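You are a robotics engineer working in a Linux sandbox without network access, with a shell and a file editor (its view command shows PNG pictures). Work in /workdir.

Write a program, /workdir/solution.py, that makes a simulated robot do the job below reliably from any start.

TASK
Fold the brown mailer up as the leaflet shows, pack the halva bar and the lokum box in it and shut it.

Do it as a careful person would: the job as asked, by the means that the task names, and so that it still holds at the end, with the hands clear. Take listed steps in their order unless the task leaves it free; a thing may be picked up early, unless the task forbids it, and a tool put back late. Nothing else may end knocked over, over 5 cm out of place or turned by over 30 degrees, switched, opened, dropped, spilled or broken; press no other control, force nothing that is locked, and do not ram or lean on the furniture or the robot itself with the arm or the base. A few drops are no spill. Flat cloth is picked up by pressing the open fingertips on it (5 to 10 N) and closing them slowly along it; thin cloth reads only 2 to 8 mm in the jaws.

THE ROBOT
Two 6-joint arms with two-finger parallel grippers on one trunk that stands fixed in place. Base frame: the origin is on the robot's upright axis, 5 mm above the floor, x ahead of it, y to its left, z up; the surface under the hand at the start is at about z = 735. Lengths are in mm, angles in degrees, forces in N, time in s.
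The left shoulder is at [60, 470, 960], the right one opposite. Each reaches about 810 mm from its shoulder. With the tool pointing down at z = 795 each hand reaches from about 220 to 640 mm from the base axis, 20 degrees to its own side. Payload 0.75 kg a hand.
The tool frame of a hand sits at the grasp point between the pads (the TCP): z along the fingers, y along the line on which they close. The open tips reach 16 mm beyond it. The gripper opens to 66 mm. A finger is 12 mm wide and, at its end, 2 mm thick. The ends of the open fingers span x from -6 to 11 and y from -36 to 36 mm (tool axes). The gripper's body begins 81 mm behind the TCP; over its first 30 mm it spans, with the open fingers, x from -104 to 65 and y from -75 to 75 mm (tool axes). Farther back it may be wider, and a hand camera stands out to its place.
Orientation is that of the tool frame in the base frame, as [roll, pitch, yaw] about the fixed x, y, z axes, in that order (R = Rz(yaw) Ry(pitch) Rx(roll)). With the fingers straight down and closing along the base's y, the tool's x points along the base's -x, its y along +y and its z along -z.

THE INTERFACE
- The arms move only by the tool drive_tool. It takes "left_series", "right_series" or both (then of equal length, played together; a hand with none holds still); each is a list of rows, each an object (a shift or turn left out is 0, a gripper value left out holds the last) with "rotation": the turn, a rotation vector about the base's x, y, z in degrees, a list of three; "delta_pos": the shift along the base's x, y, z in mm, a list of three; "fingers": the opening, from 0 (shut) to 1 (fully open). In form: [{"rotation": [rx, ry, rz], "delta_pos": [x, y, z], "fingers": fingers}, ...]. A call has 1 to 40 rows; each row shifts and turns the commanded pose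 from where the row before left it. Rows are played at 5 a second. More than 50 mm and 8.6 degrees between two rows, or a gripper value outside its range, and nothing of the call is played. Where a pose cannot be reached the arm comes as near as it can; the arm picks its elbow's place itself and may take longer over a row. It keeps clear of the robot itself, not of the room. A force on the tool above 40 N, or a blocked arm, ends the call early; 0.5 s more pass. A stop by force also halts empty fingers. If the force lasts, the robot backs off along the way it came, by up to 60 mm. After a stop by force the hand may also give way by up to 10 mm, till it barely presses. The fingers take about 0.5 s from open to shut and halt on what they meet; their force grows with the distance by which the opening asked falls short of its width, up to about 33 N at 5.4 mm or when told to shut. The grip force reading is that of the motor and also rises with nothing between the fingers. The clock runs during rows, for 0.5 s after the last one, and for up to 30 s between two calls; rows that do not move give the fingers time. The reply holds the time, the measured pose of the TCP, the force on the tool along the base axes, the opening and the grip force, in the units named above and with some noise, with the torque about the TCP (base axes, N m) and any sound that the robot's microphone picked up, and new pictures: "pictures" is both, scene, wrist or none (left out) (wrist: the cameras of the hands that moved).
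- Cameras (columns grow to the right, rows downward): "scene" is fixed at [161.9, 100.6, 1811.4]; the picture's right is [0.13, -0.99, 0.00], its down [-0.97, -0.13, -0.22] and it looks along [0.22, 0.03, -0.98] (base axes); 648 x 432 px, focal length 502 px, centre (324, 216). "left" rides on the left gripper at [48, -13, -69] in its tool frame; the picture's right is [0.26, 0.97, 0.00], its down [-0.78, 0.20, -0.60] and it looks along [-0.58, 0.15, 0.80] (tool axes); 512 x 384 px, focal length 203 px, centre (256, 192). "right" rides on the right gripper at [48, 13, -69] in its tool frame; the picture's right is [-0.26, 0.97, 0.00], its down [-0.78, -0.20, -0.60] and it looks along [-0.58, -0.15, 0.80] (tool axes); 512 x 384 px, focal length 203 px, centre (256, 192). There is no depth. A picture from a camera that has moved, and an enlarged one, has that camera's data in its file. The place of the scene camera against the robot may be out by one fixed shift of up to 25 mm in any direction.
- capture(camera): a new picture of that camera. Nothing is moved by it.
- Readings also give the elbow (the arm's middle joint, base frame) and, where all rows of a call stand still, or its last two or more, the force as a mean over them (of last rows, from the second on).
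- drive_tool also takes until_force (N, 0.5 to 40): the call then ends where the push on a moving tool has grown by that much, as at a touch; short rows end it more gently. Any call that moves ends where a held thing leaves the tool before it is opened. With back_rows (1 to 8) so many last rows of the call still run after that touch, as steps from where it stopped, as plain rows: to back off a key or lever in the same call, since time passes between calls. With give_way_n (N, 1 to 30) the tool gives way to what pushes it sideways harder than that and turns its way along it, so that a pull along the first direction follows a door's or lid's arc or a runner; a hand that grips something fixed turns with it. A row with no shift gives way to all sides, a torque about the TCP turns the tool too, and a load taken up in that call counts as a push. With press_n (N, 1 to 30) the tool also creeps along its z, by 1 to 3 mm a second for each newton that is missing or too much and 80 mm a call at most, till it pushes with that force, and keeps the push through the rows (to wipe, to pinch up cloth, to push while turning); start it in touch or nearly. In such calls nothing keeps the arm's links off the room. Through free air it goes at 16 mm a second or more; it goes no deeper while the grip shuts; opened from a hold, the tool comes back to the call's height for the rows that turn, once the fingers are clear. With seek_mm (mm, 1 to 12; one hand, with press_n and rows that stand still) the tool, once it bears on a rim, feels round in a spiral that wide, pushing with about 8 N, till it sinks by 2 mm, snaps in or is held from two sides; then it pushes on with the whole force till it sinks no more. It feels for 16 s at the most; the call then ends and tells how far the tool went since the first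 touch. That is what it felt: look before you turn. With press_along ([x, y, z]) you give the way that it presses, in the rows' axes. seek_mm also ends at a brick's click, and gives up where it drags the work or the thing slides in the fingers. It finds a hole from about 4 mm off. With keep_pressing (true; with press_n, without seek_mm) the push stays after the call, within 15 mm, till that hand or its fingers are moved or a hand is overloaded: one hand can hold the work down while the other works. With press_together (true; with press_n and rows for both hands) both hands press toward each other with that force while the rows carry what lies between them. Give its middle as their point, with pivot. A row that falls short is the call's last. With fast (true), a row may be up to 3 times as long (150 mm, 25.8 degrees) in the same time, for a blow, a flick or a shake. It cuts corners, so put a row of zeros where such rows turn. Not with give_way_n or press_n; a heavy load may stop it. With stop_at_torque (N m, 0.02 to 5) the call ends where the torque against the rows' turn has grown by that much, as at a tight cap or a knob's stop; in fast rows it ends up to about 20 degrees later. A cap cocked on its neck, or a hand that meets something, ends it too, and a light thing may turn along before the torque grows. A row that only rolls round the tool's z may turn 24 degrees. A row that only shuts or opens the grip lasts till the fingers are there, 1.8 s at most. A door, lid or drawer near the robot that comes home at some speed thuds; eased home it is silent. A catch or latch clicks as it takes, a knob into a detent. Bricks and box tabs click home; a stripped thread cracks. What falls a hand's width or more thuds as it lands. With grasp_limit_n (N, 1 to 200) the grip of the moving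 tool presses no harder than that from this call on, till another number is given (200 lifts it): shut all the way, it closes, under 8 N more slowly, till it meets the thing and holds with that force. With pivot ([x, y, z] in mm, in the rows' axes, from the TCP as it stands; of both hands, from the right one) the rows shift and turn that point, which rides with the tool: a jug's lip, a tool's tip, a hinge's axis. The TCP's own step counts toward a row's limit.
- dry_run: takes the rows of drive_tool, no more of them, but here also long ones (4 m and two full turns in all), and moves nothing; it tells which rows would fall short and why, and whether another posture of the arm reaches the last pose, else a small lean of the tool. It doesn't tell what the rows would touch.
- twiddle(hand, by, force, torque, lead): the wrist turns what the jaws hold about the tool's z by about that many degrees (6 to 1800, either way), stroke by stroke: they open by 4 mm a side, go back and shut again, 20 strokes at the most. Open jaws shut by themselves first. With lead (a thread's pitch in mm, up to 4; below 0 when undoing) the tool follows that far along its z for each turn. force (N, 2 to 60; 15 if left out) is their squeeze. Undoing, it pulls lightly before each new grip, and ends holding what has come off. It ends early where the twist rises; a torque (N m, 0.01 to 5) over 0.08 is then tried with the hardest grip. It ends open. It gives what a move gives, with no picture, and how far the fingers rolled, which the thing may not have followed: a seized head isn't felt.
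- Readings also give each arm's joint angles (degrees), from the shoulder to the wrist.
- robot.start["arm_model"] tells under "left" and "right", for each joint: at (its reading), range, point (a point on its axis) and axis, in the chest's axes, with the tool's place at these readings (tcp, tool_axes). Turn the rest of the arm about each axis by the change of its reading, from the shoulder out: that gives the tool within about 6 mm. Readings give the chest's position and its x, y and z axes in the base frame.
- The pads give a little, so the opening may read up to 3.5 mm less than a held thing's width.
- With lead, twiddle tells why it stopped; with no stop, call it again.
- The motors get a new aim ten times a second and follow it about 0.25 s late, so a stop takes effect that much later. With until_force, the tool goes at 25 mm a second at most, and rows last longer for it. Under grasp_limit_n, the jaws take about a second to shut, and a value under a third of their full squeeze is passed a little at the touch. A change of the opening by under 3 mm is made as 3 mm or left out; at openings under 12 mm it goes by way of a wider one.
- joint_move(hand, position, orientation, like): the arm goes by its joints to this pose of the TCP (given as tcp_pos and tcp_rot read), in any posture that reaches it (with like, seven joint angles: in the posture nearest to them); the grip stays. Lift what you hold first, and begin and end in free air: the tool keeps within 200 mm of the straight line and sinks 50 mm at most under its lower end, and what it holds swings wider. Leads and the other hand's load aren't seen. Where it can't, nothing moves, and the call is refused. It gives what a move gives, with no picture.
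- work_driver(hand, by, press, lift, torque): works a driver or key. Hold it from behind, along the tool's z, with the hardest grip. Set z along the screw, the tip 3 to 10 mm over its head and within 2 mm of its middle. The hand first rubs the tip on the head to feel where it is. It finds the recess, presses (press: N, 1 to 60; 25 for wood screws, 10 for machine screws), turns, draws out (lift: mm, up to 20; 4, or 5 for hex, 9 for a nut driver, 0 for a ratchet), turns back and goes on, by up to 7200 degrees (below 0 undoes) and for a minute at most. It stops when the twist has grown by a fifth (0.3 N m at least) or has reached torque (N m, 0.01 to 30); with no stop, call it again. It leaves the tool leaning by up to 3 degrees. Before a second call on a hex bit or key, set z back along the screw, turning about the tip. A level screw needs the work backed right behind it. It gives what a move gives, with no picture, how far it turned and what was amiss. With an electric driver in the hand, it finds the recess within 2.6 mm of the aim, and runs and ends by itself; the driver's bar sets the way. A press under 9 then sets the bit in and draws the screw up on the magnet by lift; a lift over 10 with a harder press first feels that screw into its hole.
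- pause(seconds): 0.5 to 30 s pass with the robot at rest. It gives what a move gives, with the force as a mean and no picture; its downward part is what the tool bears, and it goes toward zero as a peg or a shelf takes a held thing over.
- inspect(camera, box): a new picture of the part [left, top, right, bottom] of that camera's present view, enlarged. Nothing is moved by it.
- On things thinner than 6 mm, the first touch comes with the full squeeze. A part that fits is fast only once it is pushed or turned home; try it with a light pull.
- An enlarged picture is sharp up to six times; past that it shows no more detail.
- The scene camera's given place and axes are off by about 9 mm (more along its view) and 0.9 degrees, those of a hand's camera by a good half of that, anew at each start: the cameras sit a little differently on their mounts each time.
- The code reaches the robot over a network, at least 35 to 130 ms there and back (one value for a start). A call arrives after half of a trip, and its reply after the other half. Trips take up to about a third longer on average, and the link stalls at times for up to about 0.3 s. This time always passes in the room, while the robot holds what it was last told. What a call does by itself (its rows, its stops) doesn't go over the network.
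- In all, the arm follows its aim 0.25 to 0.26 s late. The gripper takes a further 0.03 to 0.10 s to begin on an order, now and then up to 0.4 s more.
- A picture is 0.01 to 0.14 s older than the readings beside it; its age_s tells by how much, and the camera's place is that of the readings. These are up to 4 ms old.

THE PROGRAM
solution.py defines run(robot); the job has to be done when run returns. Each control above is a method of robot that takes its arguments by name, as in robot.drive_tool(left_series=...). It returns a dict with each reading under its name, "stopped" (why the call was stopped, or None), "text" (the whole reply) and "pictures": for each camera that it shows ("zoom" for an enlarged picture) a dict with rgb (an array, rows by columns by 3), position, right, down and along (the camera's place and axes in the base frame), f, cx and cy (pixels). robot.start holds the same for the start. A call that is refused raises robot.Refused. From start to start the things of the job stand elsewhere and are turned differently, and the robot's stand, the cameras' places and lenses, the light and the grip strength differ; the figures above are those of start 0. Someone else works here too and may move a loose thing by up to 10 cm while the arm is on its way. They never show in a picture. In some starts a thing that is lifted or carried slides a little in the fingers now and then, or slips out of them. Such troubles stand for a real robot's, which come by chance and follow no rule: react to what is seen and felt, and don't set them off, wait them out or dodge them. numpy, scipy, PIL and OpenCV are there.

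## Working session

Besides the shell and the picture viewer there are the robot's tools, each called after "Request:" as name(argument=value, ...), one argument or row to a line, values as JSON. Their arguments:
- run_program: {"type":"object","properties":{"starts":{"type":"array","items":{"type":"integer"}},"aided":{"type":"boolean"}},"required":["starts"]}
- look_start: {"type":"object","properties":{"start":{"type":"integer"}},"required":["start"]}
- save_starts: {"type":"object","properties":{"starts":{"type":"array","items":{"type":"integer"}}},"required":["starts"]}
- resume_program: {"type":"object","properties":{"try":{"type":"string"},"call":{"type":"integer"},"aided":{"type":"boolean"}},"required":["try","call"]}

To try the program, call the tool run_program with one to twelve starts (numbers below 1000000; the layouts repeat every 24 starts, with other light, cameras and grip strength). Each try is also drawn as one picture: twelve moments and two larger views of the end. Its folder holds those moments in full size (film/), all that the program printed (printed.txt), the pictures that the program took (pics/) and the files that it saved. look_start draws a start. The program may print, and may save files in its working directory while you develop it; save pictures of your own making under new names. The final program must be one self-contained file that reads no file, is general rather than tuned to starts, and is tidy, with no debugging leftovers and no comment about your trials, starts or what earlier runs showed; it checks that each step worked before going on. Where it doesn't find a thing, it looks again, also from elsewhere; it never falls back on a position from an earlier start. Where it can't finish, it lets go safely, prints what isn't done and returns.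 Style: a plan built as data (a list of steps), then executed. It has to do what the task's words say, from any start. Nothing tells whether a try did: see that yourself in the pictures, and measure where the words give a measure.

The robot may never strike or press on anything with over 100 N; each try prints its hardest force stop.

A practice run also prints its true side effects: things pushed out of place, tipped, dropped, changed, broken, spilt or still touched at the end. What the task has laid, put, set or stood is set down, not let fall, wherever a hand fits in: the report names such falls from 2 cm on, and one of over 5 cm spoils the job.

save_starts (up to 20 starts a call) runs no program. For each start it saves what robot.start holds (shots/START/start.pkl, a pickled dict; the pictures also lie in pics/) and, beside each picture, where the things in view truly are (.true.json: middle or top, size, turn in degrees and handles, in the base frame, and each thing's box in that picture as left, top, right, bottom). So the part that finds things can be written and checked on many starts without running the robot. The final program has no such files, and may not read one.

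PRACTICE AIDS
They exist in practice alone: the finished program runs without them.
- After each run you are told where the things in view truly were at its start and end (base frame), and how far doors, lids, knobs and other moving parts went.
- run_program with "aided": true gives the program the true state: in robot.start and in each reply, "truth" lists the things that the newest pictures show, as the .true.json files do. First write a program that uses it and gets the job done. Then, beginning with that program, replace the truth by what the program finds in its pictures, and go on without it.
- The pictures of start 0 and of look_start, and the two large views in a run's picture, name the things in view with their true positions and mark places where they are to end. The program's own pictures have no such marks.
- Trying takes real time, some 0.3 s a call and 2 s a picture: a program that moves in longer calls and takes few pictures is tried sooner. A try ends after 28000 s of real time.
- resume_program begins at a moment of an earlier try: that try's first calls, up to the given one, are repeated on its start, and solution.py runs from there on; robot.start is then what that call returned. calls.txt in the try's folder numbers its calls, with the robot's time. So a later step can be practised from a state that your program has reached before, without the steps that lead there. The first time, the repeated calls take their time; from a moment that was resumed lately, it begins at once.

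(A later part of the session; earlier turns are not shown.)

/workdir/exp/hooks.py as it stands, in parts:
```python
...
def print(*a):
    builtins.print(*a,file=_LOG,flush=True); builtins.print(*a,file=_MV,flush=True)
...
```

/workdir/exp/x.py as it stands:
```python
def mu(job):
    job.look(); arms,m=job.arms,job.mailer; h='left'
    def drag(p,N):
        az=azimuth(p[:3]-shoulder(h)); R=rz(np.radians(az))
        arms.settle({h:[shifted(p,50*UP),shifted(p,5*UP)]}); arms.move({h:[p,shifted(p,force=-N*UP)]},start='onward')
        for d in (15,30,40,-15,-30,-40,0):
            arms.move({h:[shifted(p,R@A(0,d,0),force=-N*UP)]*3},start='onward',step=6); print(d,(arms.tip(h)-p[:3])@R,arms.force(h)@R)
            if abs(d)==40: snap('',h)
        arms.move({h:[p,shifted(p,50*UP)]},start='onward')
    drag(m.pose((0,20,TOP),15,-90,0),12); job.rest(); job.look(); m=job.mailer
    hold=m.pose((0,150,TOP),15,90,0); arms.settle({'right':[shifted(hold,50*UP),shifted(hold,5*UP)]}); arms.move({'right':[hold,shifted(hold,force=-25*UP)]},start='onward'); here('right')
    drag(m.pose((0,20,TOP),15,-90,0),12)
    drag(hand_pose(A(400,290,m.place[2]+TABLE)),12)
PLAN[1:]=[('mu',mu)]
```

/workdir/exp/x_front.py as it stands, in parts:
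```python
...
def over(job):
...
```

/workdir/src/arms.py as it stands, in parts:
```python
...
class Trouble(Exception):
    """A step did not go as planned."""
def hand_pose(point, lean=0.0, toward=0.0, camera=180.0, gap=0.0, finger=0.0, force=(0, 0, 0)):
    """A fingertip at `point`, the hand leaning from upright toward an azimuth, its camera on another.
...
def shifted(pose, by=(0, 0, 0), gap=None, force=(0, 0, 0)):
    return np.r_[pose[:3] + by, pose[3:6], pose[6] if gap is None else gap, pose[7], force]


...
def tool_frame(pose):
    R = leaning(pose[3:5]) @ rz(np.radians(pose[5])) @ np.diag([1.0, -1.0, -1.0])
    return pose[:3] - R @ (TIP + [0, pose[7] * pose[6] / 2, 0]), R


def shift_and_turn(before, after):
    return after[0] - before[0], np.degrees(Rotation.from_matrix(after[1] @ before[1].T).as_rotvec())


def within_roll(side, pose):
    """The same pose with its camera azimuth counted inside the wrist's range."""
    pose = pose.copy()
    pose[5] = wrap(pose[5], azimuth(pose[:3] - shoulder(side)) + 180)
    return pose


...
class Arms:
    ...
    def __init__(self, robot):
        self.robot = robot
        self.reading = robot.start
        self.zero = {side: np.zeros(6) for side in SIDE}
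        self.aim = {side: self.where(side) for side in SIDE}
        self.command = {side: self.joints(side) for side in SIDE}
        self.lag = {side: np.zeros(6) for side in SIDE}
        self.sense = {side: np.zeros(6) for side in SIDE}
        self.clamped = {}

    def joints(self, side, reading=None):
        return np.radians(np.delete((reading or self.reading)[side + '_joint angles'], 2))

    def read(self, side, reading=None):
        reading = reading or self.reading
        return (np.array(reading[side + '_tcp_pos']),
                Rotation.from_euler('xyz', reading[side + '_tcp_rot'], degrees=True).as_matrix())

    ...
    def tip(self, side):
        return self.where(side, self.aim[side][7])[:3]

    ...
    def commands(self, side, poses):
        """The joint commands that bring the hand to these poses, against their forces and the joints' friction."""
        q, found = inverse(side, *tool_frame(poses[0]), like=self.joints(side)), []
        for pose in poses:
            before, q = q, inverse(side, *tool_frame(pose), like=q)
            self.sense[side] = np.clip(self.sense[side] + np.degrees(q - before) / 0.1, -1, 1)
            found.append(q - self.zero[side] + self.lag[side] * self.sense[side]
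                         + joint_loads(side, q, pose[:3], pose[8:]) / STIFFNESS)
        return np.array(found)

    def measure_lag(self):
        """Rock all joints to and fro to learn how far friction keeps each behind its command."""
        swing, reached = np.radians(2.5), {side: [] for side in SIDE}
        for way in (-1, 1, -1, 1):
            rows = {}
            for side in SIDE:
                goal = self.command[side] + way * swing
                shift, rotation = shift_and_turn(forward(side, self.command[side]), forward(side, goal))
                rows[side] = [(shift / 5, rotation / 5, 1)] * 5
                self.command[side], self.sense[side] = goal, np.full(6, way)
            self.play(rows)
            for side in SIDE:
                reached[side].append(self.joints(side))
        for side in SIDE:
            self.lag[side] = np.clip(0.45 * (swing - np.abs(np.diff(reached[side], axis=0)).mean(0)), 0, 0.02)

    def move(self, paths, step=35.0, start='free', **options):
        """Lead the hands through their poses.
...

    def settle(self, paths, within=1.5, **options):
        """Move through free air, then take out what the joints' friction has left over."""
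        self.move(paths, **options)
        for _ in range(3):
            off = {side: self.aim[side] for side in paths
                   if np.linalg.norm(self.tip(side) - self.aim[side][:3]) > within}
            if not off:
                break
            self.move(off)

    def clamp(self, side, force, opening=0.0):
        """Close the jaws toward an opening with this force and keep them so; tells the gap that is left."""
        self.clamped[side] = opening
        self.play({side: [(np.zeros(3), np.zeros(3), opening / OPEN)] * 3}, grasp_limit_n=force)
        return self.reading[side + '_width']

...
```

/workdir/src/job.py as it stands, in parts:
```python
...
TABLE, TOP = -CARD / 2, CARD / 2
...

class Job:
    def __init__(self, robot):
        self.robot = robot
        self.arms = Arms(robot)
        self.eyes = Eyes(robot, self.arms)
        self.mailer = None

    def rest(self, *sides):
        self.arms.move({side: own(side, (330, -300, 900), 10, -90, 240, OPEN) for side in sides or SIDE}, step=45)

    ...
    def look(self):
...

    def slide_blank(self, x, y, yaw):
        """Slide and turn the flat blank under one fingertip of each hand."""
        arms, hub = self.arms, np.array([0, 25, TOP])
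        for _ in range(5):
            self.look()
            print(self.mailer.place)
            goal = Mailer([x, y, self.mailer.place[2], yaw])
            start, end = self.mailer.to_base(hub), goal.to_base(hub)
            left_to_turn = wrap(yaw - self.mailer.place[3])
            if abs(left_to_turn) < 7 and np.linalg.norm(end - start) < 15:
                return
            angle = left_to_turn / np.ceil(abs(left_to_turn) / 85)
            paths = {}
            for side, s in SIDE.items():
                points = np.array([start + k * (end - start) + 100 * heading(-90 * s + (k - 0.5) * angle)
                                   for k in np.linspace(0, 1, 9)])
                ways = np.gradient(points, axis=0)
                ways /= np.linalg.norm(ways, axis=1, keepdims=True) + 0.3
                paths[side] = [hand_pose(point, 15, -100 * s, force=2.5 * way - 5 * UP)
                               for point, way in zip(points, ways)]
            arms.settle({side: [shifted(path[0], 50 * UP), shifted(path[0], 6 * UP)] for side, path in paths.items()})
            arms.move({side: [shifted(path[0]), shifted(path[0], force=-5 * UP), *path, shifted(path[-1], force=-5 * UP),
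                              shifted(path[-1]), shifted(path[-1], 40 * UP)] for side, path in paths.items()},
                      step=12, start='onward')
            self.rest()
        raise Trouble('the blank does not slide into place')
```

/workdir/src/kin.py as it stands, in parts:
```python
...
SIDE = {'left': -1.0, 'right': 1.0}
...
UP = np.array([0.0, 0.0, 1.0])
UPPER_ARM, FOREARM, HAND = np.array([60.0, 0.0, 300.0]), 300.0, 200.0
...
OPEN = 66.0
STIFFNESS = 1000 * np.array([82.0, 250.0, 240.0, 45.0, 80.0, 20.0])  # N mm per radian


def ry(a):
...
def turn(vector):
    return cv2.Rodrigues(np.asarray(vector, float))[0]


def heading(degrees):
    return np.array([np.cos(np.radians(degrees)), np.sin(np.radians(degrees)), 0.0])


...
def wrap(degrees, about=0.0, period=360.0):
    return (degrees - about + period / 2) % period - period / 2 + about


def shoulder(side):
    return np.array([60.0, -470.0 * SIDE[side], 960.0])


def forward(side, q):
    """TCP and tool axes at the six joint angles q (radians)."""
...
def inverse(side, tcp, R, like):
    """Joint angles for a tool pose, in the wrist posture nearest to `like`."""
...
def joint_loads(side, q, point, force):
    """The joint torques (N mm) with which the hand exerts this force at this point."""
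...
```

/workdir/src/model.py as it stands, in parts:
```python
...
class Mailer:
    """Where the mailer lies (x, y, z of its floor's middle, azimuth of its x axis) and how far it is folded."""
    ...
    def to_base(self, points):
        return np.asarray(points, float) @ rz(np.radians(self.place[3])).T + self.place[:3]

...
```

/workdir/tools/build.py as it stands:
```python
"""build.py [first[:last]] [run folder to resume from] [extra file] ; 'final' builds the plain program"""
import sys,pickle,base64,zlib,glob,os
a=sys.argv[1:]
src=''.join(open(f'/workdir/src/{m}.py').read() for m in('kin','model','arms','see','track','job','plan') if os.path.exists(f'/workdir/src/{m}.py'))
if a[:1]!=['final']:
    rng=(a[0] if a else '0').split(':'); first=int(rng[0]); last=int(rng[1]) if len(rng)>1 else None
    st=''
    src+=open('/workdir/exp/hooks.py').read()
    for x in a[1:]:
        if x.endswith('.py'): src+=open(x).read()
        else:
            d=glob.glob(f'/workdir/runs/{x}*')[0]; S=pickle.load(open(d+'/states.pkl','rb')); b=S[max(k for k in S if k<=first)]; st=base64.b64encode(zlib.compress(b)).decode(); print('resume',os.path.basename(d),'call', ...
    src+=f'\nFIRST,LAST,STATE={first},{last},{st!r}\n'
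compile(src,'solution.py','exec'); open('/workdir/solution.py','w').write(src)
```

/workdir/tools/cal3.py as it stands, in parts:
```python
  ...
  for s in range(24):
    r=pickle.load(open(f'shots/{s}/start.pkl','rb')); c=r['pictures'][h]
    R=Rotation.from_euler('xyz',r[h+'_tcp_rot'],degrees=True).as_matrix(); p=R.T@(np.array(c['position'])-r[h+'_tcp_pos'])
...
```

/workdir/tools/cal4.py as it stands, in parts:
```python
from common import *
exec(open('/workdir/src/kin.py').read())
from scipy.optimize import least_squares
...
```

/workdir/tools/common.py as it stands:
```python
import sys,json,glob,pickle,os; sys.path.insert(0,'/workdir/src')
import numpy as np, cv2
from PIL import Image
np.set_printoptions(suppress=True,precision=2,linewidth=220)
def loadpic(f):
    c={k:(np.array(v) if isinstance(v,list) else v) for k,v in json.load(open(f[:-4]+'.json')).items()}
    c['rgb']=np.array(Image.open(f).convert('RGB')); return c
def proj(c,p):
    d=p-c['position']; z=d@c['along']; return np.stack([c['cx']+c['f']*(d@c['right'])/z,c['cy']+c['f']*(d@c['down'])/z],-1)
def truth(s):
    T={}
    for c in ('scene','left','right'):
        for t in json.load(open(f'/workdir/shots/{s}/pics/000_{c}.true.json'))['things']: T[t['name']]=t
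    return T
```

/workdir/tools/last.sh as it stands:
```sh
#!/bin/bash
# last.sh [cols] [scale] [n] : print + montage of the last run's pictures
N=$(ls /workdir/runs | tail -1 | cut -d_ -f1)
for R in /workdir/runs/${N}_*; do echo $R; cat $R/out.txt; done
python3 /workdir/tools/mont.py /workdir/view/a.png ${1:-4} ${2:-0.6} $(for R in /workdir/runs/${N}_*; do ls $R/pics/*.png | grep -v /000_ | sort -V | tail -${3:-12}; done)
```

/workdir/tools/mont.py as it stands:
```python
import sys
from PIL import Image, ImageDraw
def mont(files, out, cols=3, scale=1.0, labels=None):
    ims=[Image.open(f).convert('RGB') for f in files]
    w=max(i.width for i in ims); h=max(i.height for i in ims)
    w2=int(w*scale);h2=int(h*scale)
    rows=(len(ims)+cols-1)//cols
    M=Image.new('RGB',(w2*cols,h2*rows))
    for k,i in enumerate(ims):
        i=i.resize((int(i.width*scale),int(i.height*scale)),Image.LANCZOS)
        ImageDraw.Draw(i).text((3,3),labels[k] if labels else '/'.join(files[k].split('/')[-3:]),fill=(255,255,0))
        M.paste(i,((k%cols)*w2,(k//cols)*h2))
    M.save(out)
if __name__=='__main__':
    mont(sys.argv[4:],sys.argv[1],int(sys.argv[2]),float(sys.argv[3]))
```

```bash
cd /workdir; cat > tools/sag.py <<'EOF'
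from common import *
for m in('kin','model','arms'): exec(open(f'/workdir/src/{m}.py').read())
np.set_printoptions(precision=2,floatmode='fixed',sign=' ')
def pose(r,h): return np.array(r[h+'_tcp_pos']),Rotation.from_euler('xyz',r[h+'_tcp_rot'],degrees=True).as_matrix()
def track(runs,st,h,x=np.zeros(6)):
    r0=pickle.load(open(f'shots/{st}/start.pkl','rb')); q=inverse(h,*pose(r0,h),np.radians(np.delete(r0[h+'_joint angles'],2)))+np.radians(x); p,R=forward(h,q); sense=np.zeros(6); D=[]
    for run in runs:
      for n,kw,r in pickle.load(open(glob.glob(f'runs/{run}*')[0]+'/log.pkl','rb')):
        if h+'_series' not in kw: continue
        for row in kw[h+'_series']:
            p=p+row['delta_pos']; R=turn(np.radians(row['rotation']))@R; q1=inverse(h,p,R,q); sense=np.clip(sense+np.degrees(q1-q)/np.array([.3,.7,.5,.25,.25,.3]),-1,1); q=q1
        m=inverse(h,*pose(r,h),q); D.append((n,np.degrees(q-m),sense,m,r))
    return D
if __name__=='__main__':
  for h in SIDE:
    D=[d for d in track(['021','022'],16,h)]; D=D[:60] if h=='left' else D[:-1]
    D=[d for d in D if d[4][h+'_ft_force'][2]<5 ][:45]
    for d in D[:26]: print(d[0],d[1][:3],d[2][:3],np.degrees([d[3][1],d[3][1]+d[3][2]]).round(),d[1][3:],d[2][3:].round()) if h=='left' else 0
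    for j in (0,1,2,3,4,5):
        X=np.array([[1,np.sin(m[1]),np.sin(m[1]+m[2]),forward(h,m)[1][:,2]@heading(SIDE[h]*np.degrees(m[0])),s[j],s[j]*np.sin(m[1])] for n,e,s,m,r in D]); y=np.array([d[1][j] for d in D])
        c=np.linalg.lstsq(X,y,rcond=None)[0]; print(h,j+1,c,(X@c-y).std().round(2),y.std().round(2))
EOF
python3 tools/sag.py
```

```text
2 [ 0.22  0.50  0.68] [-1.00 -0.00  1.00] [ -4.00 119.00] [-0.94 -1.70  0.23] [ 1.00 -1.00 -1.00]
3 [ 0.07 -1.00  0.06] [-1.00 -1.00 -1.00] [ -5.00 115.00] [-1.40 -2.04  0.80] [-1.00 -1.00 -1.00]
4 [ 0.99  0.41  1.05] [ 1.00  1.00  1.00] [ -4.00 118.00] [-0.86 -1.85  1.41] [ 1.00  1.00  1.00]
5 [ 0.97 -0.96  0.58] [-1.00 -1.00 -1.00] [ -5.00 114.00] [-1.69 -2.43  1.76] [-1.00 -1.00 -1.00]
6 [ 1.65  0.73  0.88] [ 1.00  1.00  1.00] [ -4.00 118.00] [-1.12 -2.02  2.10] [ 1.00  1.00  1.00]
8 [ 0.68  0.83 -1.08] [ 1.00  1.00 -1.00] [  19.00  117.00] [-1.52 -0.93  1.34] [-1.00  1.00  1.00]
10 [-0.42  0.98 -0.77] [-1.00  1.00  1.00] [  21.00  134.00] [-0.86  0.59  0.40] [ 1.00 -1.00 -1.00]
12 [ 0.09  0.82 -1.83] [ 1.00  1.00 -1.00] [  36.00  108.00] [ 0.29  0.93 -0.03] [-1.00  1.00  1.00]
14 [ 0.46 -0.51 -0.86] [ 1.00 -1.00  1.00] [  31.00  114.00] [-0.97  0.60  0.32] [-1.00 -1.00 -1.00]
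16 [-0.23 -0.99  1.60] [-1.00  1.00 -1.00] [  35.00  106.00] [-0.08 -3.28 -0.32] [ 1.00  1.00 -1.00]
18 [ 0.09 -1.55  1.36] [-1.00 -0.33  1.00] [  32.00  118.00] [-0.21 -2.35  0.71] [ 1.00 -1.00  1.00]
20 [ 0.67 -0.96  1.14] [-1.00 -1.00  1.00] [ -4.00 118.00] [-1.51 -1.73  2.29] [-1.00 -1.00  1.00]
35 [ 0.48  1.72 -1.99] [ 1.00  1.00  0.76] [  30.00  143.00] [ 0.01  0.85 -0.26] [ 1.00 -1.00 -1.00]
36 [-0.14  1.40 -2.35] [-1.00  1.00 -1.00] [  31.00  142.00] [-0.82  0.76  0.83] [ 1.00 -1.00 -1.00]
37 [-0.13  0.06 -1.94] [-1.00 -1.00 -0.26] [  30.00  142.00] [-1.20  0.97  1.58] [-1.00 -1.00  1.00]
38 [-0.10  0.03 -1.56] [-0.97 -1.00  0.44] [  30.00  142.00] [-0.28  0.92  0.71] [ 1.00  1.00  1.00]
39 [ 0.08 -0.17 -1.95] [ 0.99 -1.00 -1.00] [  26.00  137.00] [-1.41  0.82  2.05] [-1.00  1.00  1.00]
40 [ 0.36 -0.55  0.68] [-1.00 -1.00  1.00] [ -2.00 119.00] [-1.52 -1.42  0.80] [-1.00  1.00 -1.00]
42 [ 0.25  1.15 -1.42] [ 1.00  1.00  0.84] [  26.00  148.00] [-0.77  0.73  0.56] [ 1.00 -1.00 -1.00]
43 [-0.32 -0.36 -1.88] [-1.00 -1.00 -0.92] [  25.00  148.00] [-0.86  0.88  0.67] [ 1.00 -1.00 -1.00]
46 [ 0.09 -0.43 -1.72] [ 0.18 -1.00 -1.00] [  29.00  135.00] [-1.68  0.66  1.95] [-1.00  1.00  1.00]
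47 [ 0.29 -0.53  0.91] [-1.00 -1.00  1.00] [ -2.00 119.00] [-1.46 -1.86  0.55] [-1.00  1.00 -1.00]
50 [-0.58 -0.14 -1.62] [-1.00 -1.00 -0.94] [  28.00  144.00] [ 0.01  0.50 -0.25] [ 1.00  0.00 -1.00]
53 [ 0.12  0.02 -1.98] [ 0.80 -1.00 -1.00] [  25.00  137.00] [-1.58  0.61  2.10] [-1.00  1.00  1.00]
54 [ 0.52 -0.92  0.98] [-1.00 -1.00  1.00] [ -1.00 119.00] [-1.49 -1.56  0.83] [-1.00  1.00 -1.00]
56 [ 0.32  1.49 -1.31] [ 1.00  1.00  0.87] [  29.00  144.00] [-0.24  0.39  0.00] [ 1.00 -1.00 -1.00]
left 1 [-0.04 -0.98  0.83  0.32  0.36 -0.09] 0.32 0.49
left 2 [ 1.30 -0.33 -1.77  2.05  0.81 -0.27] 0.37 0.82
left 3 [-1.79 -1.72  2.95 -3.33  0.35  0.27] 0.48 1.25
left 4 [-3.91  1.83  2.97  1.12  0.31 -0.01] 0.4 0.63
left 5 [-0.28  2.46 -2.22  5.68  0.26 -0.22] 0.53 1.29
left 6 [ 3.15 -2.14 -2.06  0.37  0.62 -0.19] 0.42 0.74
right 1 [-0.01 -0.97  0.75  0.67  0.41 -0.15] 0.22 0.45
right 2 [ 1.73 -0.51 -2.08  0.63  0.46 -0.26] 0.39 0.48
right 3 [ 0.31 -2.16  1.33 -4.57  0.09  0.66] 0.47 1.25
right 4 [-1.87  1.59  0.60  0.67  0.17 -0.26] 0.33 0.66
right 5 [-1.01  2.53 -1.81  5.73  0.28 -0.19] 0.54 1.39
right 6 [-0.32 -1.24  1.59  0.23  0.42 -0.33] 0.37 0.62
```

```bash
cd /workdir && cat > tools/sag2.py <<'EOF'
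from sag import *
np.set_printoptions(precision=1)
lag=np.array([.25,.65,.4,.25,.2,.3])
for h in SIDE:
    D=track(['021','022'],16,h); D=[d for d in D if d[4][h+'_ft_force'][2]<5][:24]
    for n,e,s,m,r in D:
        (p0,R0),(p1,R1)=forward(h,m+np.radians(e-lag*s)),forward(h,m)
        print(n,r['time_s'],p1.round(),p1-p0,np.degrees(Rotation.from_matrix(R0.T@R1).as_rotvec()))
EOF
python3 tools/sag2.py
```

```text
2 2.7 [ 330.0  299.0  922.0] [-2.9 -0.1  4.4] [ 1.2 -0.2 -0.4]
3 3.8 [ 362.0  311.0  943.0] [-3.9 -0.3 -0.3] [ 1.8  0.6  0.1]
4 5.0 [ 333.0  302.0  924.0] [-2.3  1.3  1.9] [ 1.7  0.6 -0.2]
5 6.2 [ 366.0  314.0  946.0] [-0.3  3.0  2.6] [ 1.7  0.3  0.1]
6 7.3 [ 334.0  305.0  925.0] [-1.9  4.3  3.0] [ 1.8  0.4 -0.2]
8 9.3 [ 326.0  150.0  889.0] [-5.5  5.5 -1.9] [ 1.6  1.2  0.1]
10 13.1 [ 298.0   65.0  853.0] [-3.0  2.5 -2.2] [ 0.0 -0.2 -0.5]
12 15.7 [ 303.0   25.0  871.0] [-1.8  4.2 -5.6] [-0.6 -0.4 -0.0]
14 18.8 [ 356.0   55.0  877.0] [-2.6  3.7 -6.1] [ 0.5  0.8  0.5]
16 23.8 [ 415.0  118.0  886.0] [-3.7  2.2 -4.2] [ 2.9 -1.1 -0.1]
18 26.6 [ 387.0  131.0  857.0] [-2.7  2.2 -5.2] [ 2.4 -0.2 -0.2]
20 29.2 [ 335.0  300.0  923.0] [ 0.1  1.2  2.0] [ 1.4  0.2  0.4]
35 56.8 [ 273.0   96.0  755.0] [-3.5  9.4 -0.2] [-0.2  0.0 -0.5]
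36 57.7 [ 274.0   88.0  757.0] [-4.6  7.3 -1.3] [-0.0  0.3 -0.0]
37 58.5 [ 278.0   88.0  759.0] [-3.6  6.2 -1.1] [ 0.2  0.1  0.2]
38 59.4 [ 277.0   89.0  759.0] [-3.6  7.2 -1.3] [-0.2  0.2 -0.3]
39 65.5 [ 369.0  167.0  791.0] [-7.5  2.5 -2.4] [ 0.2  0.6  0.8]
40 68.1 [ 340.0  295.0  918.0] [-3.2  1.1  1.9] [ 1.5  0.3 -0.2]
42 71.5 [ 264.0  142.0  754.0] [-5.3  6.9 -2.1] [-0.1  0.3 -0.2]
43 72.4 [ 266.0  136.0  758.0] [-4.6  5.3 -2.6] [-0.0  0.1 -0.1]
46 80.2 [ 385.0  159.0  789.0] [-6.4  2.7 -3.4] [ 0.2  0.8  0.3]
47 82.8 [ 340.0  296.0  921.0] [-3.6  0.8  3.0] [ 1.6  0.5 -0.3]
50 87.1 [ 324.0  146.0  759.0] [-5.8  2.9 -0.7] [-0.2  0.2  0.1]
53 93.4 [ 364.0  172.0  792.0] [-7.6  3.0 -1.1] [ 0.3  0.7  0.6]
2 2.7 [ 332.0 -299.0  920.0] [-0.5  0.5  5.9] [-1.6 -0.1  0.5]
3 3.8 [ 365.0 -310.0  947.0] [-0.7  1.5  3.6] [-1.8  0.3  0.1]
4 5.0 [ 334.0 -301.0  925.0] [-1.2 -0.4  2.9] [-1.9  0.1  0.4]
5 6.2 [ 366.0 -311.0  947.0] [ 0.2 -0.2  4.0] [-1.6  0.0  0.1]
6 7.3 [ 335.0 -303.0  925.0] [-0.2 -1.9  3.2] [-1.6  0.2  0.4]
21 31.0 [ 327.0 -148.0  892.0] [-2.6 -1.5  1.3] [-1.5  0.7 -0.4]
23 34.7 [299.0 -68.0 851.0] [-0.8 -0.6 -1.3] [-0.1 -0.3  0.7]
25 37.3 [299.0 -25.0 870.0] [-2.2 -3.2 -4.8] [ 0.7 -0.9 -0.2]
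27 40.5 [359.0 -54.0 878.0] [-0.1 -2.8 -3.8] [-0.5  0.7 -0.7]
29 45.2 [ 414.0 -119.0  885.0] [-3.2 -0.7 -2.8] [-2.6 -1.6 -0.1]
31 48.1 [ 386.0 -130.0  857.0] [-3.5 -0.4 -4.1] [-2.6 -0.2  0.5]
33 50.7 [ 332.0 -299.0  924.0] [-2.6  0.6  4.1] [-1.3 -0.1 -0.3]
36 57.7 [352.0 -94.0 757.0] [-4.9 -4.0 -1.4] [ 0.0  0.3  0.3]
37 58.5 [355.0 -94.0 757.0] [-5.0 -4.2 -3.1] [ 0.3  0.3 -0.2]
38 59.4 [356.0 -93.0 760.0] [-3.9 -3.4 -2.3] [-0.1  0.3  0.6]
39 65.5 [294.0 -17.0 793.0] [ 1.6 -7.9 -2.9] [ 0.5 -0.1  0.4]
40 68.1 [ 339.0 -292.0  924.0] [-2.6  0.2  5.1] [-1.6  0.2  0.0]
43 72.4 [373.0 -31.0 755.0] [-5.4 -3.1 -2.2] [ 0.2  0.2  0.2]
44 73.2 [374.0 -31.0 756.0] [-5.2 -3.9 -4.8] [ 0.2  0.3  0.4]
45 74.0 [373.0 -31.0 758.0] [-5.1 -4.0 -4.7] [ 0.4  0.6  0.0]
46 80.2 [277.0  -8.0 794.0] [ 1.2 -6.4 -3.5] [ 0.4  0.2  0.1]
47 82.8 [ 340.0 -292.0  926.0] [-3.0  1.3  6.6] [-1.3 -0.0  0.0]
50 87.1 [389.0 -40.0 754.0] [-1.3 -3.5 -2.5] [ 0.1  0.1  0.1]
51 88.0 [387.0 -43.0 754.0] [-1.6 -5.8 -7.3] [ 0.6  0.4 -0.1]
```

```bash
cd /workdir && cat > tools/sag3.py <<'EOF'
from sag import *
def sagm(h,q,a):
    hz=forward(h,q)[1][:,2]@heading(SIDE[h]*np.degrees(q[0])); u=np.sin(q[1]+.2); f=np.sin(q[1]+q[2])
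    p,R=forward(h,q); w=joint_loads(h,q,p-100*R[:,2],UP)/STIFFNESS*57.3
    return np.array([0,a[0]*u+a[1]*f,a[2]*f,0,0,0])+a[3]*w
for h in SIDE:
    D0=track(['021','022'],16,h); use=[i for i,d in enumerate(D0) if d[4][h+'_ft_force'][2]<3.5][:40]
    def Es(x): D=track(['021','022'],16,h,x); return np.array([D[i][1] for i in use])
    E0=Es(np.zeros(6)); G=np.stack([Es(np.eye(6)[k])-E0 for k in range(6)],-1)
    S=np.array([D0[i][2] for i in use]); M=[D0[i][3] for i in use]
    def res(x): return (E0+G@x[:6]-S*x[6:12]-np.array([sagm(h,m,x[12:]) for m in M]))
    def cart(x):
        o=[]
        for m,e in zip(M,res(x)):
            a,b=shift_and_turn(forward(h,m),forward(h,m+np.radians(e))); o.append(np.r_[a,b*5])
        return np.array(o)
    f=least_squares(lambda x:cart(x).ravel(),np.zeros(16),loss='soft_l1')
    print(h,f.x[:6],f.x[6:12],f.x[12:],cart(f.x).std(0), sagm(h,M[0],f.x[12:]),sagm(h,M[14],f.x[12:]))
    print(cart(f.x)[:,:3].T.round().astype(int))
EOF
python3 tools/sag3.py
```

```text
left [ 0.11 -0.90 -0.23  0.05 -0.10  0.08] [ 0.24  0.66  0.48  0.17  0.10  0.42] [-0.54 -0.38  0.12  5.67] [ 1.08  1.45  1.09  0.92  0.77  1.19] [ 0.00 -0.81 -0.26  0.11 -0.02  0.00] [ 0.00 -1.13 -0.23  0.07 -0.07  0.00]
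[[ 1  1 -1 -3  2 -1  0  0  0 -2  0  0  0 -1  2  0  0  1  1  1  2 -1  1  1  0  1 -3  1  1  1  1  0  0  1 -1 -1 -1 -1 -1 -1]
 [ 1  1 -1 -2 -3  0 -2  0  0  0 -5 -2 -1 -2  2  0 -1  1  0  2  1  0 -2 -2 -2  1  2  0  0  1  0  1  0  0  0  2  1  0  0 -2]
 [-2  1  0 -2  0 -1  0 -2  1  0 -1 -1 -1 -1  0  0  2  0 -1 -1 -1  1 -1  0  0  1  0  2  1  1  1  0  3  0  0  0  1  1  0  1]]
right [-0.01 -0.66 -0.86 -0.06  0.13  0.05] [ 0.27  0.55  0.40  0.07  0.12  0.23] [-0.70  0.22 -0.25  6.72] [ 1.74  1.45  2.40  1.18  1.08  1.20] [ 0.00 -0.40 -0.65  0.13 -0.02 -0.00] [ 0.00 -1.08 -0.62  0.03 -0.12  0.00]
[[-1  0 -1 -1  2 -1  2  0  1  2  1  2  3  1 -3  1  2  2  2 -2  1 -2 -1  0 -1  3  2  1  0 -3 -1 -2 -1 -2 -5  0 -1 -1 -1  0]
 [ 0 -1  1  1 -1 -1  0  1  0 -1 -1  1  1  0  4 -1  0  0  0  2 -2  0  1  2  1  2 -2 -1  1  2 -1 -2 -3  0  2  0  0 -3 -3 -1]
 [-1  1  1  0 -1  0  1  2 -1  3  1  1  2  1  0  0 -2  1  1  1 -2 -1  3  4  0 -1  0  1  1  1 -3 -8 -6 -4  0 -1 -2 -5 -3  0]]
```

```bash
cd /workdir && python3 - <<'EOF'
import pickle,numpy as np
print([round(sum(np.array(pickle.load(open(f'shots/{s}/start.pkl','rb'))[h+'_joint angles'])[[1,3,5]])-180,1) for s in range(24) for h in('left','right')])
s=open('src/kin.py').read()
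s=s.replace("  # N mm per radian\n","  # N mm per radian\nSAG = np.radians([0.0, 0.85, 0.45, 0.0, 0.0, 0.0])\n")
s+='''

def stretch(side, pose):
    """How far the wrist is from the shoulder; the arm is straight at 606."""
    tcp, R = tool_frame(pose)
    return np.linalg.norm(tcp - R[:, 2] * HAND - shoulder(side))
'''
open('src/kin.py','w').write(s)
s=open('src/arms.py').read()
s=s.replace("{side: self.joints(side) for side in SIDE}","{side: self.joints(side) - SAG for side in SIDE}")
s=s.replace("found.append(q - self.zero[side] + self.lag","found.append(q - self.zero[side] - SAG + self.lag")
a=s.index("    def settle("); b=s.index("    def clamp(")
s=s[:a]+'''    def settle(self, paths, within=2.5, **options):
        """Move through free air, stopping just short of the end to take out what the joints have left over."""
        ends, early = {}, {}
        for side, (*path, end) in paths.items():
            back = within_roll(side, path[-1]) - within_roll(side, end)
            ends[side], early[side] = end, [*path, end + back * min(1, 14 / np.linalg.norm(back[:3]))]
        self.move(early, **options)
        for _ in range(3):
            self.move(ends, step=6)
            ends = {side: end for side, end in ends.items() if np.linalg.norm(self.tip(side) - end[:3]) > within}
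            if not ends:
                break

'''+s[b:]
s=s.replace("0.45 * (swing","0.48 * (swing")
open('src/arms.py','w').write(s)
s=open('src/job.py').read()
a=s.index("    def slide_blank(")
s=s[:a]+'''    def slide_blank(self, x, y, yaw):
        """Slide and turn the flat blank under one fingertip of each hand."""
        for _ in range(7):
            self.look()
            print(self.mailer.place)
            place = self.mailer.place
            way = np.array([x - place[0], y - place[1], 0, wrap(yaw - place[3])])
            if abs(way[3]) < 5 and np.linalg.norm(way[:2]) < 12:
                return
            paths = sliding_paths([Mailer(place + k * way) for k in np.linspace(0, 1, 11)])
            self.arms.settle({side: [shifted(path[0], 50 * UP), shifted(path[0], 5 * UP)]
                              for side, path in paths.items()}, within=4)
            self.arms.move({side: [shifted(path[0]), shifted(path[0], force=-8 * UP), *path,
                                   shifted(path[-1], force=-8 * UP), shifted(path[-1]), shifted(path[-1], 40 * UP)]
                            for side, path in paths.items()}, step=12, start='onward')
            self.rest()
        raise Trouble('the blank does not slide into place')
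'''
s=s.replace('''class Job:''','''def sliding_paths(stages):
    """Fingertip paths on two small panels that take the blank through as many of these stages as can be."""
    spots = [(s * x, y, TOP) for s in (-1, 1) for x, y in ((120, -88), (135, 0), (195, 0), (120, 88), (112, 190))]
    tracks = [np.array([stage.to_base(spot) for stage in stages]) for spot in spots]

    def poses(side, track):
        ways = np.gradient(track, axis=0)
        ways /= np.linalg.norm(ways, axis=1, keepdims=True) + 0.2
        return [hand_pose(point, 15, -100 * SIDE[side], force=3.6 * way - 8 * UP) for point, way in zip(track, ways)]

    room = {side: [np.minimum([570 - stretch(side, pose) for pose in poses(side, track)], track[:, 0] - 240)
                   for track in tracks] for side in SIDE}
    choices = []
    for i, left in enumerate(tracks):
        for j, right in enumerate(tracks):
            margin = np.minimum.accumulate(np.min([room['left'][i], room['right'][j], (left - right)[:, 1] - 170], 0))
            count = int((margin > 0).sum())
            choices.append((count, margin[count - 1], i, j))
    count, _, i, j = max(choices)
    if count < 2:
        raise Trouble('the blank is out of reach')
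    return {'left': poses('left', tracks[i][:count]), 'right': poses('right', tracks[j][:count])}


class Job:''')
open('src/job.py','w').write(s)
EOF
cp exp/x_front.py exp/x.py; python3 tools/build.py 0 exp/x.py
```

```text
[np.float64(1.4), np.float64(1.4), np.float64(1.4), np.float64(1.3), np.float64(1.3), np.float64(1.4), np.float64(1.2), np.float64(1.2), np.float64(1.5), np.float64(1.4), np.float64(1.5), np.float64(1.3), np.float64(1.5), np.float64(1.4), np.float64(1.2), np.float64(1.2), np.float64(1.4), np.float64(1.2), np.float64(1.5), np.float64(1.3), np.float64(1.2), np.float64(1.8), np.float64(1.5), np.float64(1.1), np.float64(1.4), np.float64(1.2), np.float64(1.5), np.float64(1.0), np.float64(1.6), np.float64(1.3), np.float64(1.2), np.float64(1.4), np.float64(1.4), np.float64(1.3), np.float64(1.3), np.float64(1.3), np.float64(1.3), np.float64(1.5), np.float64(1.3), np.float64(1.4), np.float64(1.1), np.float64(1.3), np.float64(1.3), np.float64(1.4), np.float64(1.5), np.float64(1.4), np.float64(1.4), np.float64(1.2)]
```

Request:
run_program(
  starts=[16],
  aided=true,
)

```text
start 16: the program ran to its end; ended at 156 s after 76 calls; force stops 0; side effects: none; picture: runs/023_start16/film.png
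truly, at the start (base frame, mm): brown mailer middle [293.0, -2.0, 738.0], turned -90.0 degrees; halva bar middle [266.0, 358.0, 745.0], turned -101.0 degrees; brown mailer inside top [297.0, -2.0, 739.0], turned -90.0 degrees; lokum box middle [466.0, -291.0, 746.0], turned -17.0 degrees; brown mailer right back ear middle [382.0, -123.0, 738.0], turned to 0.0 degrees (shut 90.0, open 0.0); brown mailer right outer wall middle [293.0, -131.0, 738.0], turned to -0.0 degrees (shut 90.0, open 0.0); brown mailer right wall top middle [294.0, -165.0, 738.0], turned to 0.0 degrees (shut 90.0, open 0.0); brown mailer right inner wall middle [294.0, -199.0, 738.0], turned to 0.0 degrees (shut 90.0, open 0.0); brown mailer back wall middle [382.0, -2.0, 738.0], turned to -0.0 degrees (shut 90.0, open 0.0); brown mailer right front ear middle [205.0, -124.0, 738.0], turned to -0.0 degrees (shut 90.0, open 0.0); brown mailer right lid wing middle [472.0, -111.0, 738.0], turned to 0.0 degrees (shut 90.0, open 0.0); brown mailer lid middle [470.0, -2.0, 738.0], turned to -0.0 degrees (shut 90.0, open 0.0); brown mailer front wall middle [204.0, -3.0, 738.0], turned to 0.0 degrees (shut 90.0, open 0.0); brown mailer left back ear middle [380.0, 119.0, 738.0], turned to 0.0 degrees (shut 90.0, open 0.0); brown mailer left outer wall middle [292.0, 127.0, 738.0], turned to -0.0 degrees (shut 90.0, open 0.0); brown mailer left wall top middle [292.0, 160.0, 738.0], turned to 0.0 degrees (shut 90.0, open 0.0)
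truly, at the end (base frame, mm): brown mailer middle [337.0, 46.0, 738.0], turned -175.0 degrees; halva bar middle [266.0, 358.0, 745.0], turned -101.0 degrees; brown mailer inside top [337.0, 42.0, 739.0], turned -175.0 degrees; lokum box middle [466.0, -291.0, 746.0], turned -17.0 degrees; brown mailer front wall middle [331.0, 113.0, 767.0], turned to 73.1 degrees (shut 90.0, open 0.0); brown mailer right front ear middle [210.0, 104.0, 766.0], turned to -1.3 degrees (shut 90.0, open 0.0); brown mailer left front ear middle [452.0, 124.0, 766.0], turned to -1.4 degrees (shut 90.0, open 0.0); brown mailer right outer wall middle [208.0, 35.0, 738.0], turned to 0.0 degrees (shut 90.0, open 0.0); brown mailer tuck flap middle [358.0, -215.0, 738.0], turned to 0.0 degrees (shut 90.0, open 0.0); brown mailer right wall top middle [174.0, 33.0, 738.0], turned to -0.0 degrees (shut 90.0, open 0.0); brown mailer left outer wall middle [465.0, 56.0, 738.0], turned to 0.0 degrees (shut 90.0, open 0.0); brown mailer back wall middle [344.0, -43.0, 738.0], turned to -0.0 degrees (shut 90.0, open 0.0); brown mailer right inner wall middle [141.0, 30.0, 738.0], turned to -0.0 degrees (shut 90.0, open 0.0); brown mailer left wall top middle [499.0, 59.0, 738.0], turned to -0.0 degrees (shut 90.0, open 0.0); brown mailer right back ear middle [223.0, -52.0, 738.0], turned to 0.0 degrees (shut 90.0, open 0.0); brown mailer lid middle [351.0, -131.0, 738.0], turned to 0.0 degrees (shut 90.0, open 0.0)
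truly, parts that move: brown mailer right back ear turns from 90 (shut) to 0 (open) degrees: 0 at the start, 0 to 0 on the way, 0 at the end; brown mailer right outer wall turns from 90 (shut) to 0 (open) degrees: -0 at the start, -0 to 0.3 on the way, 0 at the end; brown mailer right wall top turns from 90 (shut) to 0 (open) degrees: 0 at the start, 0 to 0 on the way, -0 at the end; brown mailer right inner wall turns from 90 (shut) to 0 (open) degrees: 0 at the start, 0 to 0 on the way, -0 at the end; brown mailer back wall turns from 90 (shut) to 0 (open) degrees: -0 at the start, -0 to 0.4 on the way, -0 at the end; brown mailer right front ear turns from 90 (shut) to 0 (open) degrees: -0 at the start, -2.7 to -0 on the way, -1.3 at the end; brown mailer right lid wing turns from 90 (shut) to 0 (open) degrees: 0 at the start, 0 to 0 on the way, 0 at the end; brown mailer lid turns from 90 (shut) to 0 (open) degrees: -0 at the start, -0 to 0.1 on the way, 0 at the end
```

```bash
cd /workdir && tools/last.sh 4 0.55 8; grep -o "^[0-9]* \| e\[[^]]*\]" runs/023*/moves.txt | tr -d '\n' | tr -s ' ' | cut -c1-1200
```

```text
/workdir/runs/023_start16
== 0 find the mailer (call 1, 0.0 s)
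[3.8 4.6 5.3 1.6 1.4 3. ] [2.2 5.4 4.2 1.8 1.3 0. ]
0.8640350699424744 [4.2 5.  3.5 4.2 3.1 4.2 5.  4.7 3.5 3.1 3.2 2.1 5.5] [290.3  -3.1 739.3 -89.7]
== 1 turn the blank (call 33, 62.0 s)
[289.9  -3.2 739.3 -89.7]
   ! 38 ["right hand out of reach, approached as far as the arm can: row 32 (row 32: the arm would meet the robot's body; short by 11.0 mm and 0.0 degrees)"]
[ 305.7   60.6  739.3 -152. ]
[ 328.    87.1  739.3 -176. ]
[ 329.6   94.8  739.3 -179.6]
== 2 lift (call 51, 109.2 s)
[-3.5 -1.2  1.3  0.4]
     edge l [  -0.7 -106.2   -0.4] e [-0.7  3.8  1.1] [0.4 0. ] F [ 2.8 -4.1  1.6] w 65.5
     down l [  -0.5 -106.7   -1.2] e [-0.5  3.3  0.3] [ 0.5 -0.1] F [ 6.4 -7.9 21.9] w 65.2
     shut l [  -0.8 -105.4   -1.2] e [-0.8  4.6  0.3] [0.4 0. ] F [ 4.2 -6.  19.8] w 63.8
59   TRUE shut [ 333.   91.  738. -180.]  
inner [-17.3   1. ]
     up l [ -0.9 -44.4   2.9] e [-0.9 -2.7  0.2] [-0.1  0.5] F [  9.7 -17.7  28.5] w 52.8
61   TRUE up [ 333.   91.  738. -180.]  front=66
64   TRUE free [ 334.   79.  738. -180.]  front=32
== 3 over (call 64, 134.6 s)
65   TRUE  [ 334.   79.  738. -180.]  front=32
     grip l [ 24.9 -92.9  24.5] e [-0.1  0.1 -0.1] [-0.2  0.1] F [ 2.8 -1.9  2.8] w 2.5
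      l [ 26.6 -24.8  28.7] e [1.6 2.9 0.6] [-0.  -0.8] F [  5.5 -10.5  12.6] w 2.5
70   TRUE turned [ 333.   77.  738. -178.]  front=137 LfEa=-3 RfEa=-3
      l [ 28.7 -33.9  18.8] e [ 3.7 -6.1 -9.4] [-1.2  1.1] F [-3.6  8.   3.9] w 39.2
72   TRUE tip [ 333.   73.  738. -178.]  front=135 LfEa=-2 RfEa=-1
      l [ 27.4 -25.8  11. ] e [ 2.4 -5.8 -4.7] [-0.7  0.9] F [  4.8 -11.1  12.5] w 39.2
74   TRUE pressed [ 336.   57.  738. -176.]  front=135 LfEa=-1 RfEa=-1
      l [ 27.4 -80.3  88.2] e [ 2.4 -1.3 -1.8] [-0.3  0.1] F [ 0.7 -1.2 -5.9] w 38.5
76   TRUE done [ 337.   46.  738. -175.]  front=73 LfEa=-1 RfEa=-1
end 76 155.5
2 e[ 1.6 -3. 4.5] e[1.8 2.2 0.7]8 e[-2.1 0.5 -0.6]10 e[ 3.8 -0.6 -0.5]12 e[-1.6 -1.1 -1.1]14 e[-1.7 1.5 -4.5]16 e[ 3.4 -0.4 4.9]18 e[ 0. 0.7 -3.1]20 e[ 0.7 -0.3 3.6]21 e[-0.6 1.2 -0.2]23 e[ 0.8 0.8 -1. ]25 e[-1.2 -2.4 -2.4]27 e[-0.1 -0.6 -2.8]29 e[-0.8 1.7 3.4]31 e[-0.3 0.5 -1.5]33 e[ 1.8 -0.1 4.5]35 e[ 0. -1.7 1. ] e[ 3.8 -3.6 -6.5]36 e[2.9 0.9 0.6] e[-0.4 3.1 2.9]37 e[-2.1 0.9 0.1] 38 e[ -0.2 3.1 -39.1] e[ 2.7 3.3 -40.7]39 e[ -1.4 -13.3 -21.5] e[ 6.4 -4.9 -4.8]41 e[ 5.5 -4.1 -7.2] e[ 5.7 2. -10.1]42 e[-7.3 5.1 7.2] e[-3.8 -1.9 4.9]43 e[ 2.9 0.5 -1.5] e[-0.5 0.4 -3.2]44 e[ 4.5 -0.8 -11.1] e[ 0.5 2.8 -3.6]45 e[-2.8 0.1 10.8] e[-2.5 -3.2 7.7]47 e[ 0.4 1. -1.4] e[ 2. 2.4 -3.7]48 e[ 0.4 1.3 -0.2] e[-1.4 -1.3 1.1]49 e[-0.3 -0.6 -4.4] e[-0.8 0.7 -4.3]50 e[1.2 2.2 6.5] e[-2.5 -2.9 8.6]53 e[ 0.6 2.3 -1.2]54 e[-0.2 -3. -0.5]55 e[-0.6 0.5 0.1]56 e[-0.7 3.8 1.1] 57 e[-0.5 3.3 0.3] 59 60 e[-0.9 -2.7 0.2] 61 62 e[-0.8 -4.7 0.7]63 e[-1.4 -1. -3.3]64 65 66 e[-3.5 1.7 4.8]67 e[-0.5 -0.9 0.2] 69 e[1.6 2.9 0.6] 70 71 e[ 3.7 -6.1 -9.4] 72 73 e[ 2.4 -5.8 -4.7] 74 75 e[ 2.4 -1.3 -1.8] 76 
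```

View /workdir/view/a.png

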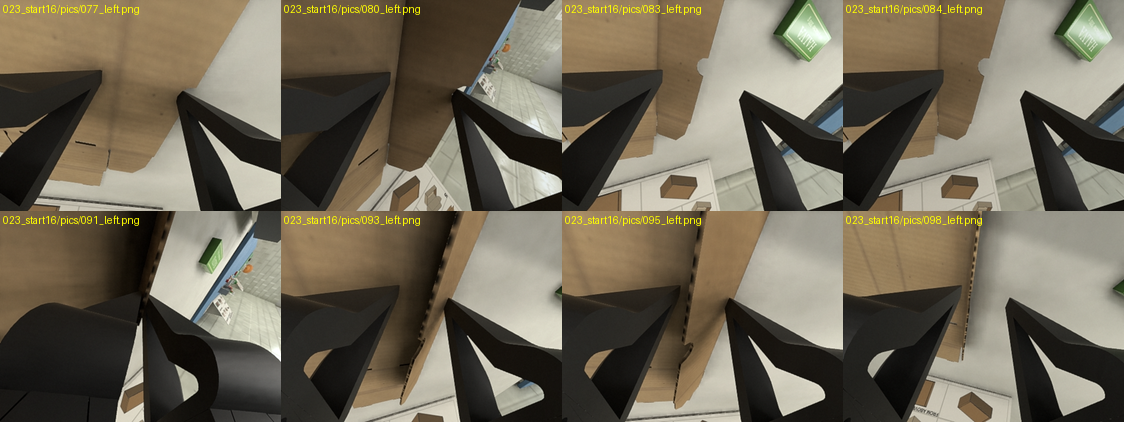

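```bash
cd /workdir && cat > tools/sag4.py <<'EOF'
from sag import *
np.set_printoptions(precision=1)
lag=np.array([.25,.6,.45,.15,.12,.3])
for h in ('left',):
    D=track(['023'],16,h,-np.degrees(SAG))
    for n,e,s,m,r in D[:27]:
        (p0,R0),(p1,R1)=forward(h,m+SAG+np.radians(e-lag*s)),forward(h,m)
        print(n,r['time_s'],p1.round(),p1-p0,np.degrees(Rotation.from_matrix(R1@R0.T).as_rotvec()),s[:3],(joint_loads(h,m,p1,-np.array(r[h+'_ft_force']))/1000)[1:3])
EOF
python3 tools/sag4.py
```

```text
2 3.4 [ 333.0  297.0  921.0] [-0.0 -1.1  2.4] [-0.1 -0.5  0.1] [-1.0 -0.0  1.0] [ 1.1  1.2]
3 5.2 [ 358.0  309.0  937.0] [-1.8 -0.6 -0.2] [ 0.0 -0.1 -0.1] [-1.0 -1.0 -1.0] [-1.6 -1.8]
4 6.8 [ 336.0  301.0  922.0] [ 0.8  0.4  0.5] [ 0.0 -0.1  0.1] [ 1.0  1.0  1.0] [ 0.9  1.2]
5 8.4 [ 358.0  309.0  939.0] [-1.6 -0.3  1.2] [ 0.1 -0.0 -0.2] [-1.0 -1.0 -1.0] [-1.6 -1.6]
6 10.1 [ 335.0  301.0  922.0] [-0.3  0.5  0.4] [ 0.3  0.0  0.1] [ 1.0  1.0  1.0] [ 1.3  1.6]
8 12.7 [ 329.0  148.0  895.0] [-2.8  1.6 -1.2] [ 0.2  0.0 -0.1] [ 1.0  1.0 -1.0] [-1.2 -3.5]
10 17.1 [ 299.0   69.0  851.0] [-0.3 -0.8 -1.0] [ 0.2 -0.3  0.0] [-1.0  1.0  1.0] [ 1.3  1.3]
12 20.2 [ 301.0   20.0  875.0] [-0.2 -0.0 -3.1] [ 0.3  0.2 -0.1] [ 1.0  1.0 -1.0] [-1.5 -4.0]
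14 24.0 [ 354.0   58.0  871.0] [-1.4  0.6 -4.4] [ 0.2  0.3  0.4] [ 1.0 -1.0  1.0] [-0.3  2.3]
16 29.6 [ 421.0  118.0  891.0] [-0.3 -0.5 -2.7] [ 0.3 -0.0  0.2] [-1.0  1.0 -1.0] [-1.4 -3.7]
18 33.0 [ 384.0  133.0  853.0] [ 0.3 -0.3 -3.7] [ 0.4 -0.2  0.0] [-1.0  0.8  1.0] [ 1.0  1.3]
20 36.1 [ 332.0  300.0  920.0] [ 1.3 -0.4  0.6] [ 0.1 -0.5 -0.1] [-1.0 -1.0  1.0] [-0.2  2.0]
35 68.7 [ 289.0  193.0  773.0] [ 0.2  1.3 -0.2] [ 0.0 -0.0  0.4] [ 1.0  1.0  1.0] [ 1.3  0.5]
36 70.0 [ 291.0  190.0  759.0] [ 0.4 -0.5 -0.2] [-0.0  0.2  0.0] [-0.9  1.0 -1.0] [ 0.0 -2.3]
38 77.8 [ 524.0  121.0  751.0] [  5.6   5.7 -37.7] [-0.1 -0.1  0.5] [-0.9 -1.0 -1.0] [ 4.7 -0.9]
39 81.2 [ 323.0  301.0  892.0] [-11.1  -0.2 -58.7] [ 2.0 -0.4 -0.3] [-1.0 -1.0  1.0] [ 0.1  2.3]
41 85.0 [ 474.0  154.0  763.0] [-16.1   2.3 -68.1] [ 1.7  2.5 -0.7] [ 1.0  1.0  1.0] [-0.9 -3.1]
42 86.1 [ 488.0  152.0  763.0] [-10.3   0.3 -61.2] [ 1.1  1.9 -0.8] [-1.0  1.0 -1.0] [-0.2 -2.3]
43 87.1 [ 477.0  151.0  754.0] [ -9.2  -0.8 -59.7] [ 1.0  1.6 -0.9] [ 1.0  0.5  1.0] [ 1.3  1.4]
44 92.4 [ 523.0   99.0  779.0] [ -9.8   5.2 -69.6] [ 1.5  2.4 -0.2] [-1.0 -1.0 -1.0] [-2.9 -1.8]
45 95.6 [ 339.0  303.0  923.0] [-10.9   0.3 -59.2] [ 2.1 -0.4 -0.5] [-1.0 -1.0  1.0] [-0.2  2.3]
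47 99.5 [ 444.0  183.0  769.0] [ -9.4   0.7 -62.8] [ 1.2  2.2 -0.6] [ 0.9  1.0  1.0] [ 1.7  1.1]
48 100.7 [ 443.0  183.0  756.0] [ -9.8  -0.7 -63.0] [ 1.1  2.1 -0.5] [ 1.0  1.0  1.0] [ 2.2  1.7]
49 106.0 [ 453.0  190.0  787.0] [-14.6  -2.9 -64.9] [ 1.3  2.1 -1.6] [ 1.0 -1.0 -1.0] [-2.4 -1.5]
50 109.2 [ 335.0  299.0  919.0] [-11.8  -2.0 -58.7] [ 2.2 -0.1 -0.5] [-1.0 -1.0  1.0] [ 0.1  2.5]
53 113.5 [ 332.0  173.0  772.0] [-11.0  -3.1 -61.7] [ 0.8  2.0 -0.6] [ 0.9  1.0  1.0] [ 1.4  1.4]
54 114.7 [ 333.0  178.0  758.0] [-12.0  -1.3 -62.4] [ 1.0  2.3 -0.8] [-1.0  1.0  1.0] [ 0.6 -0.1]
```

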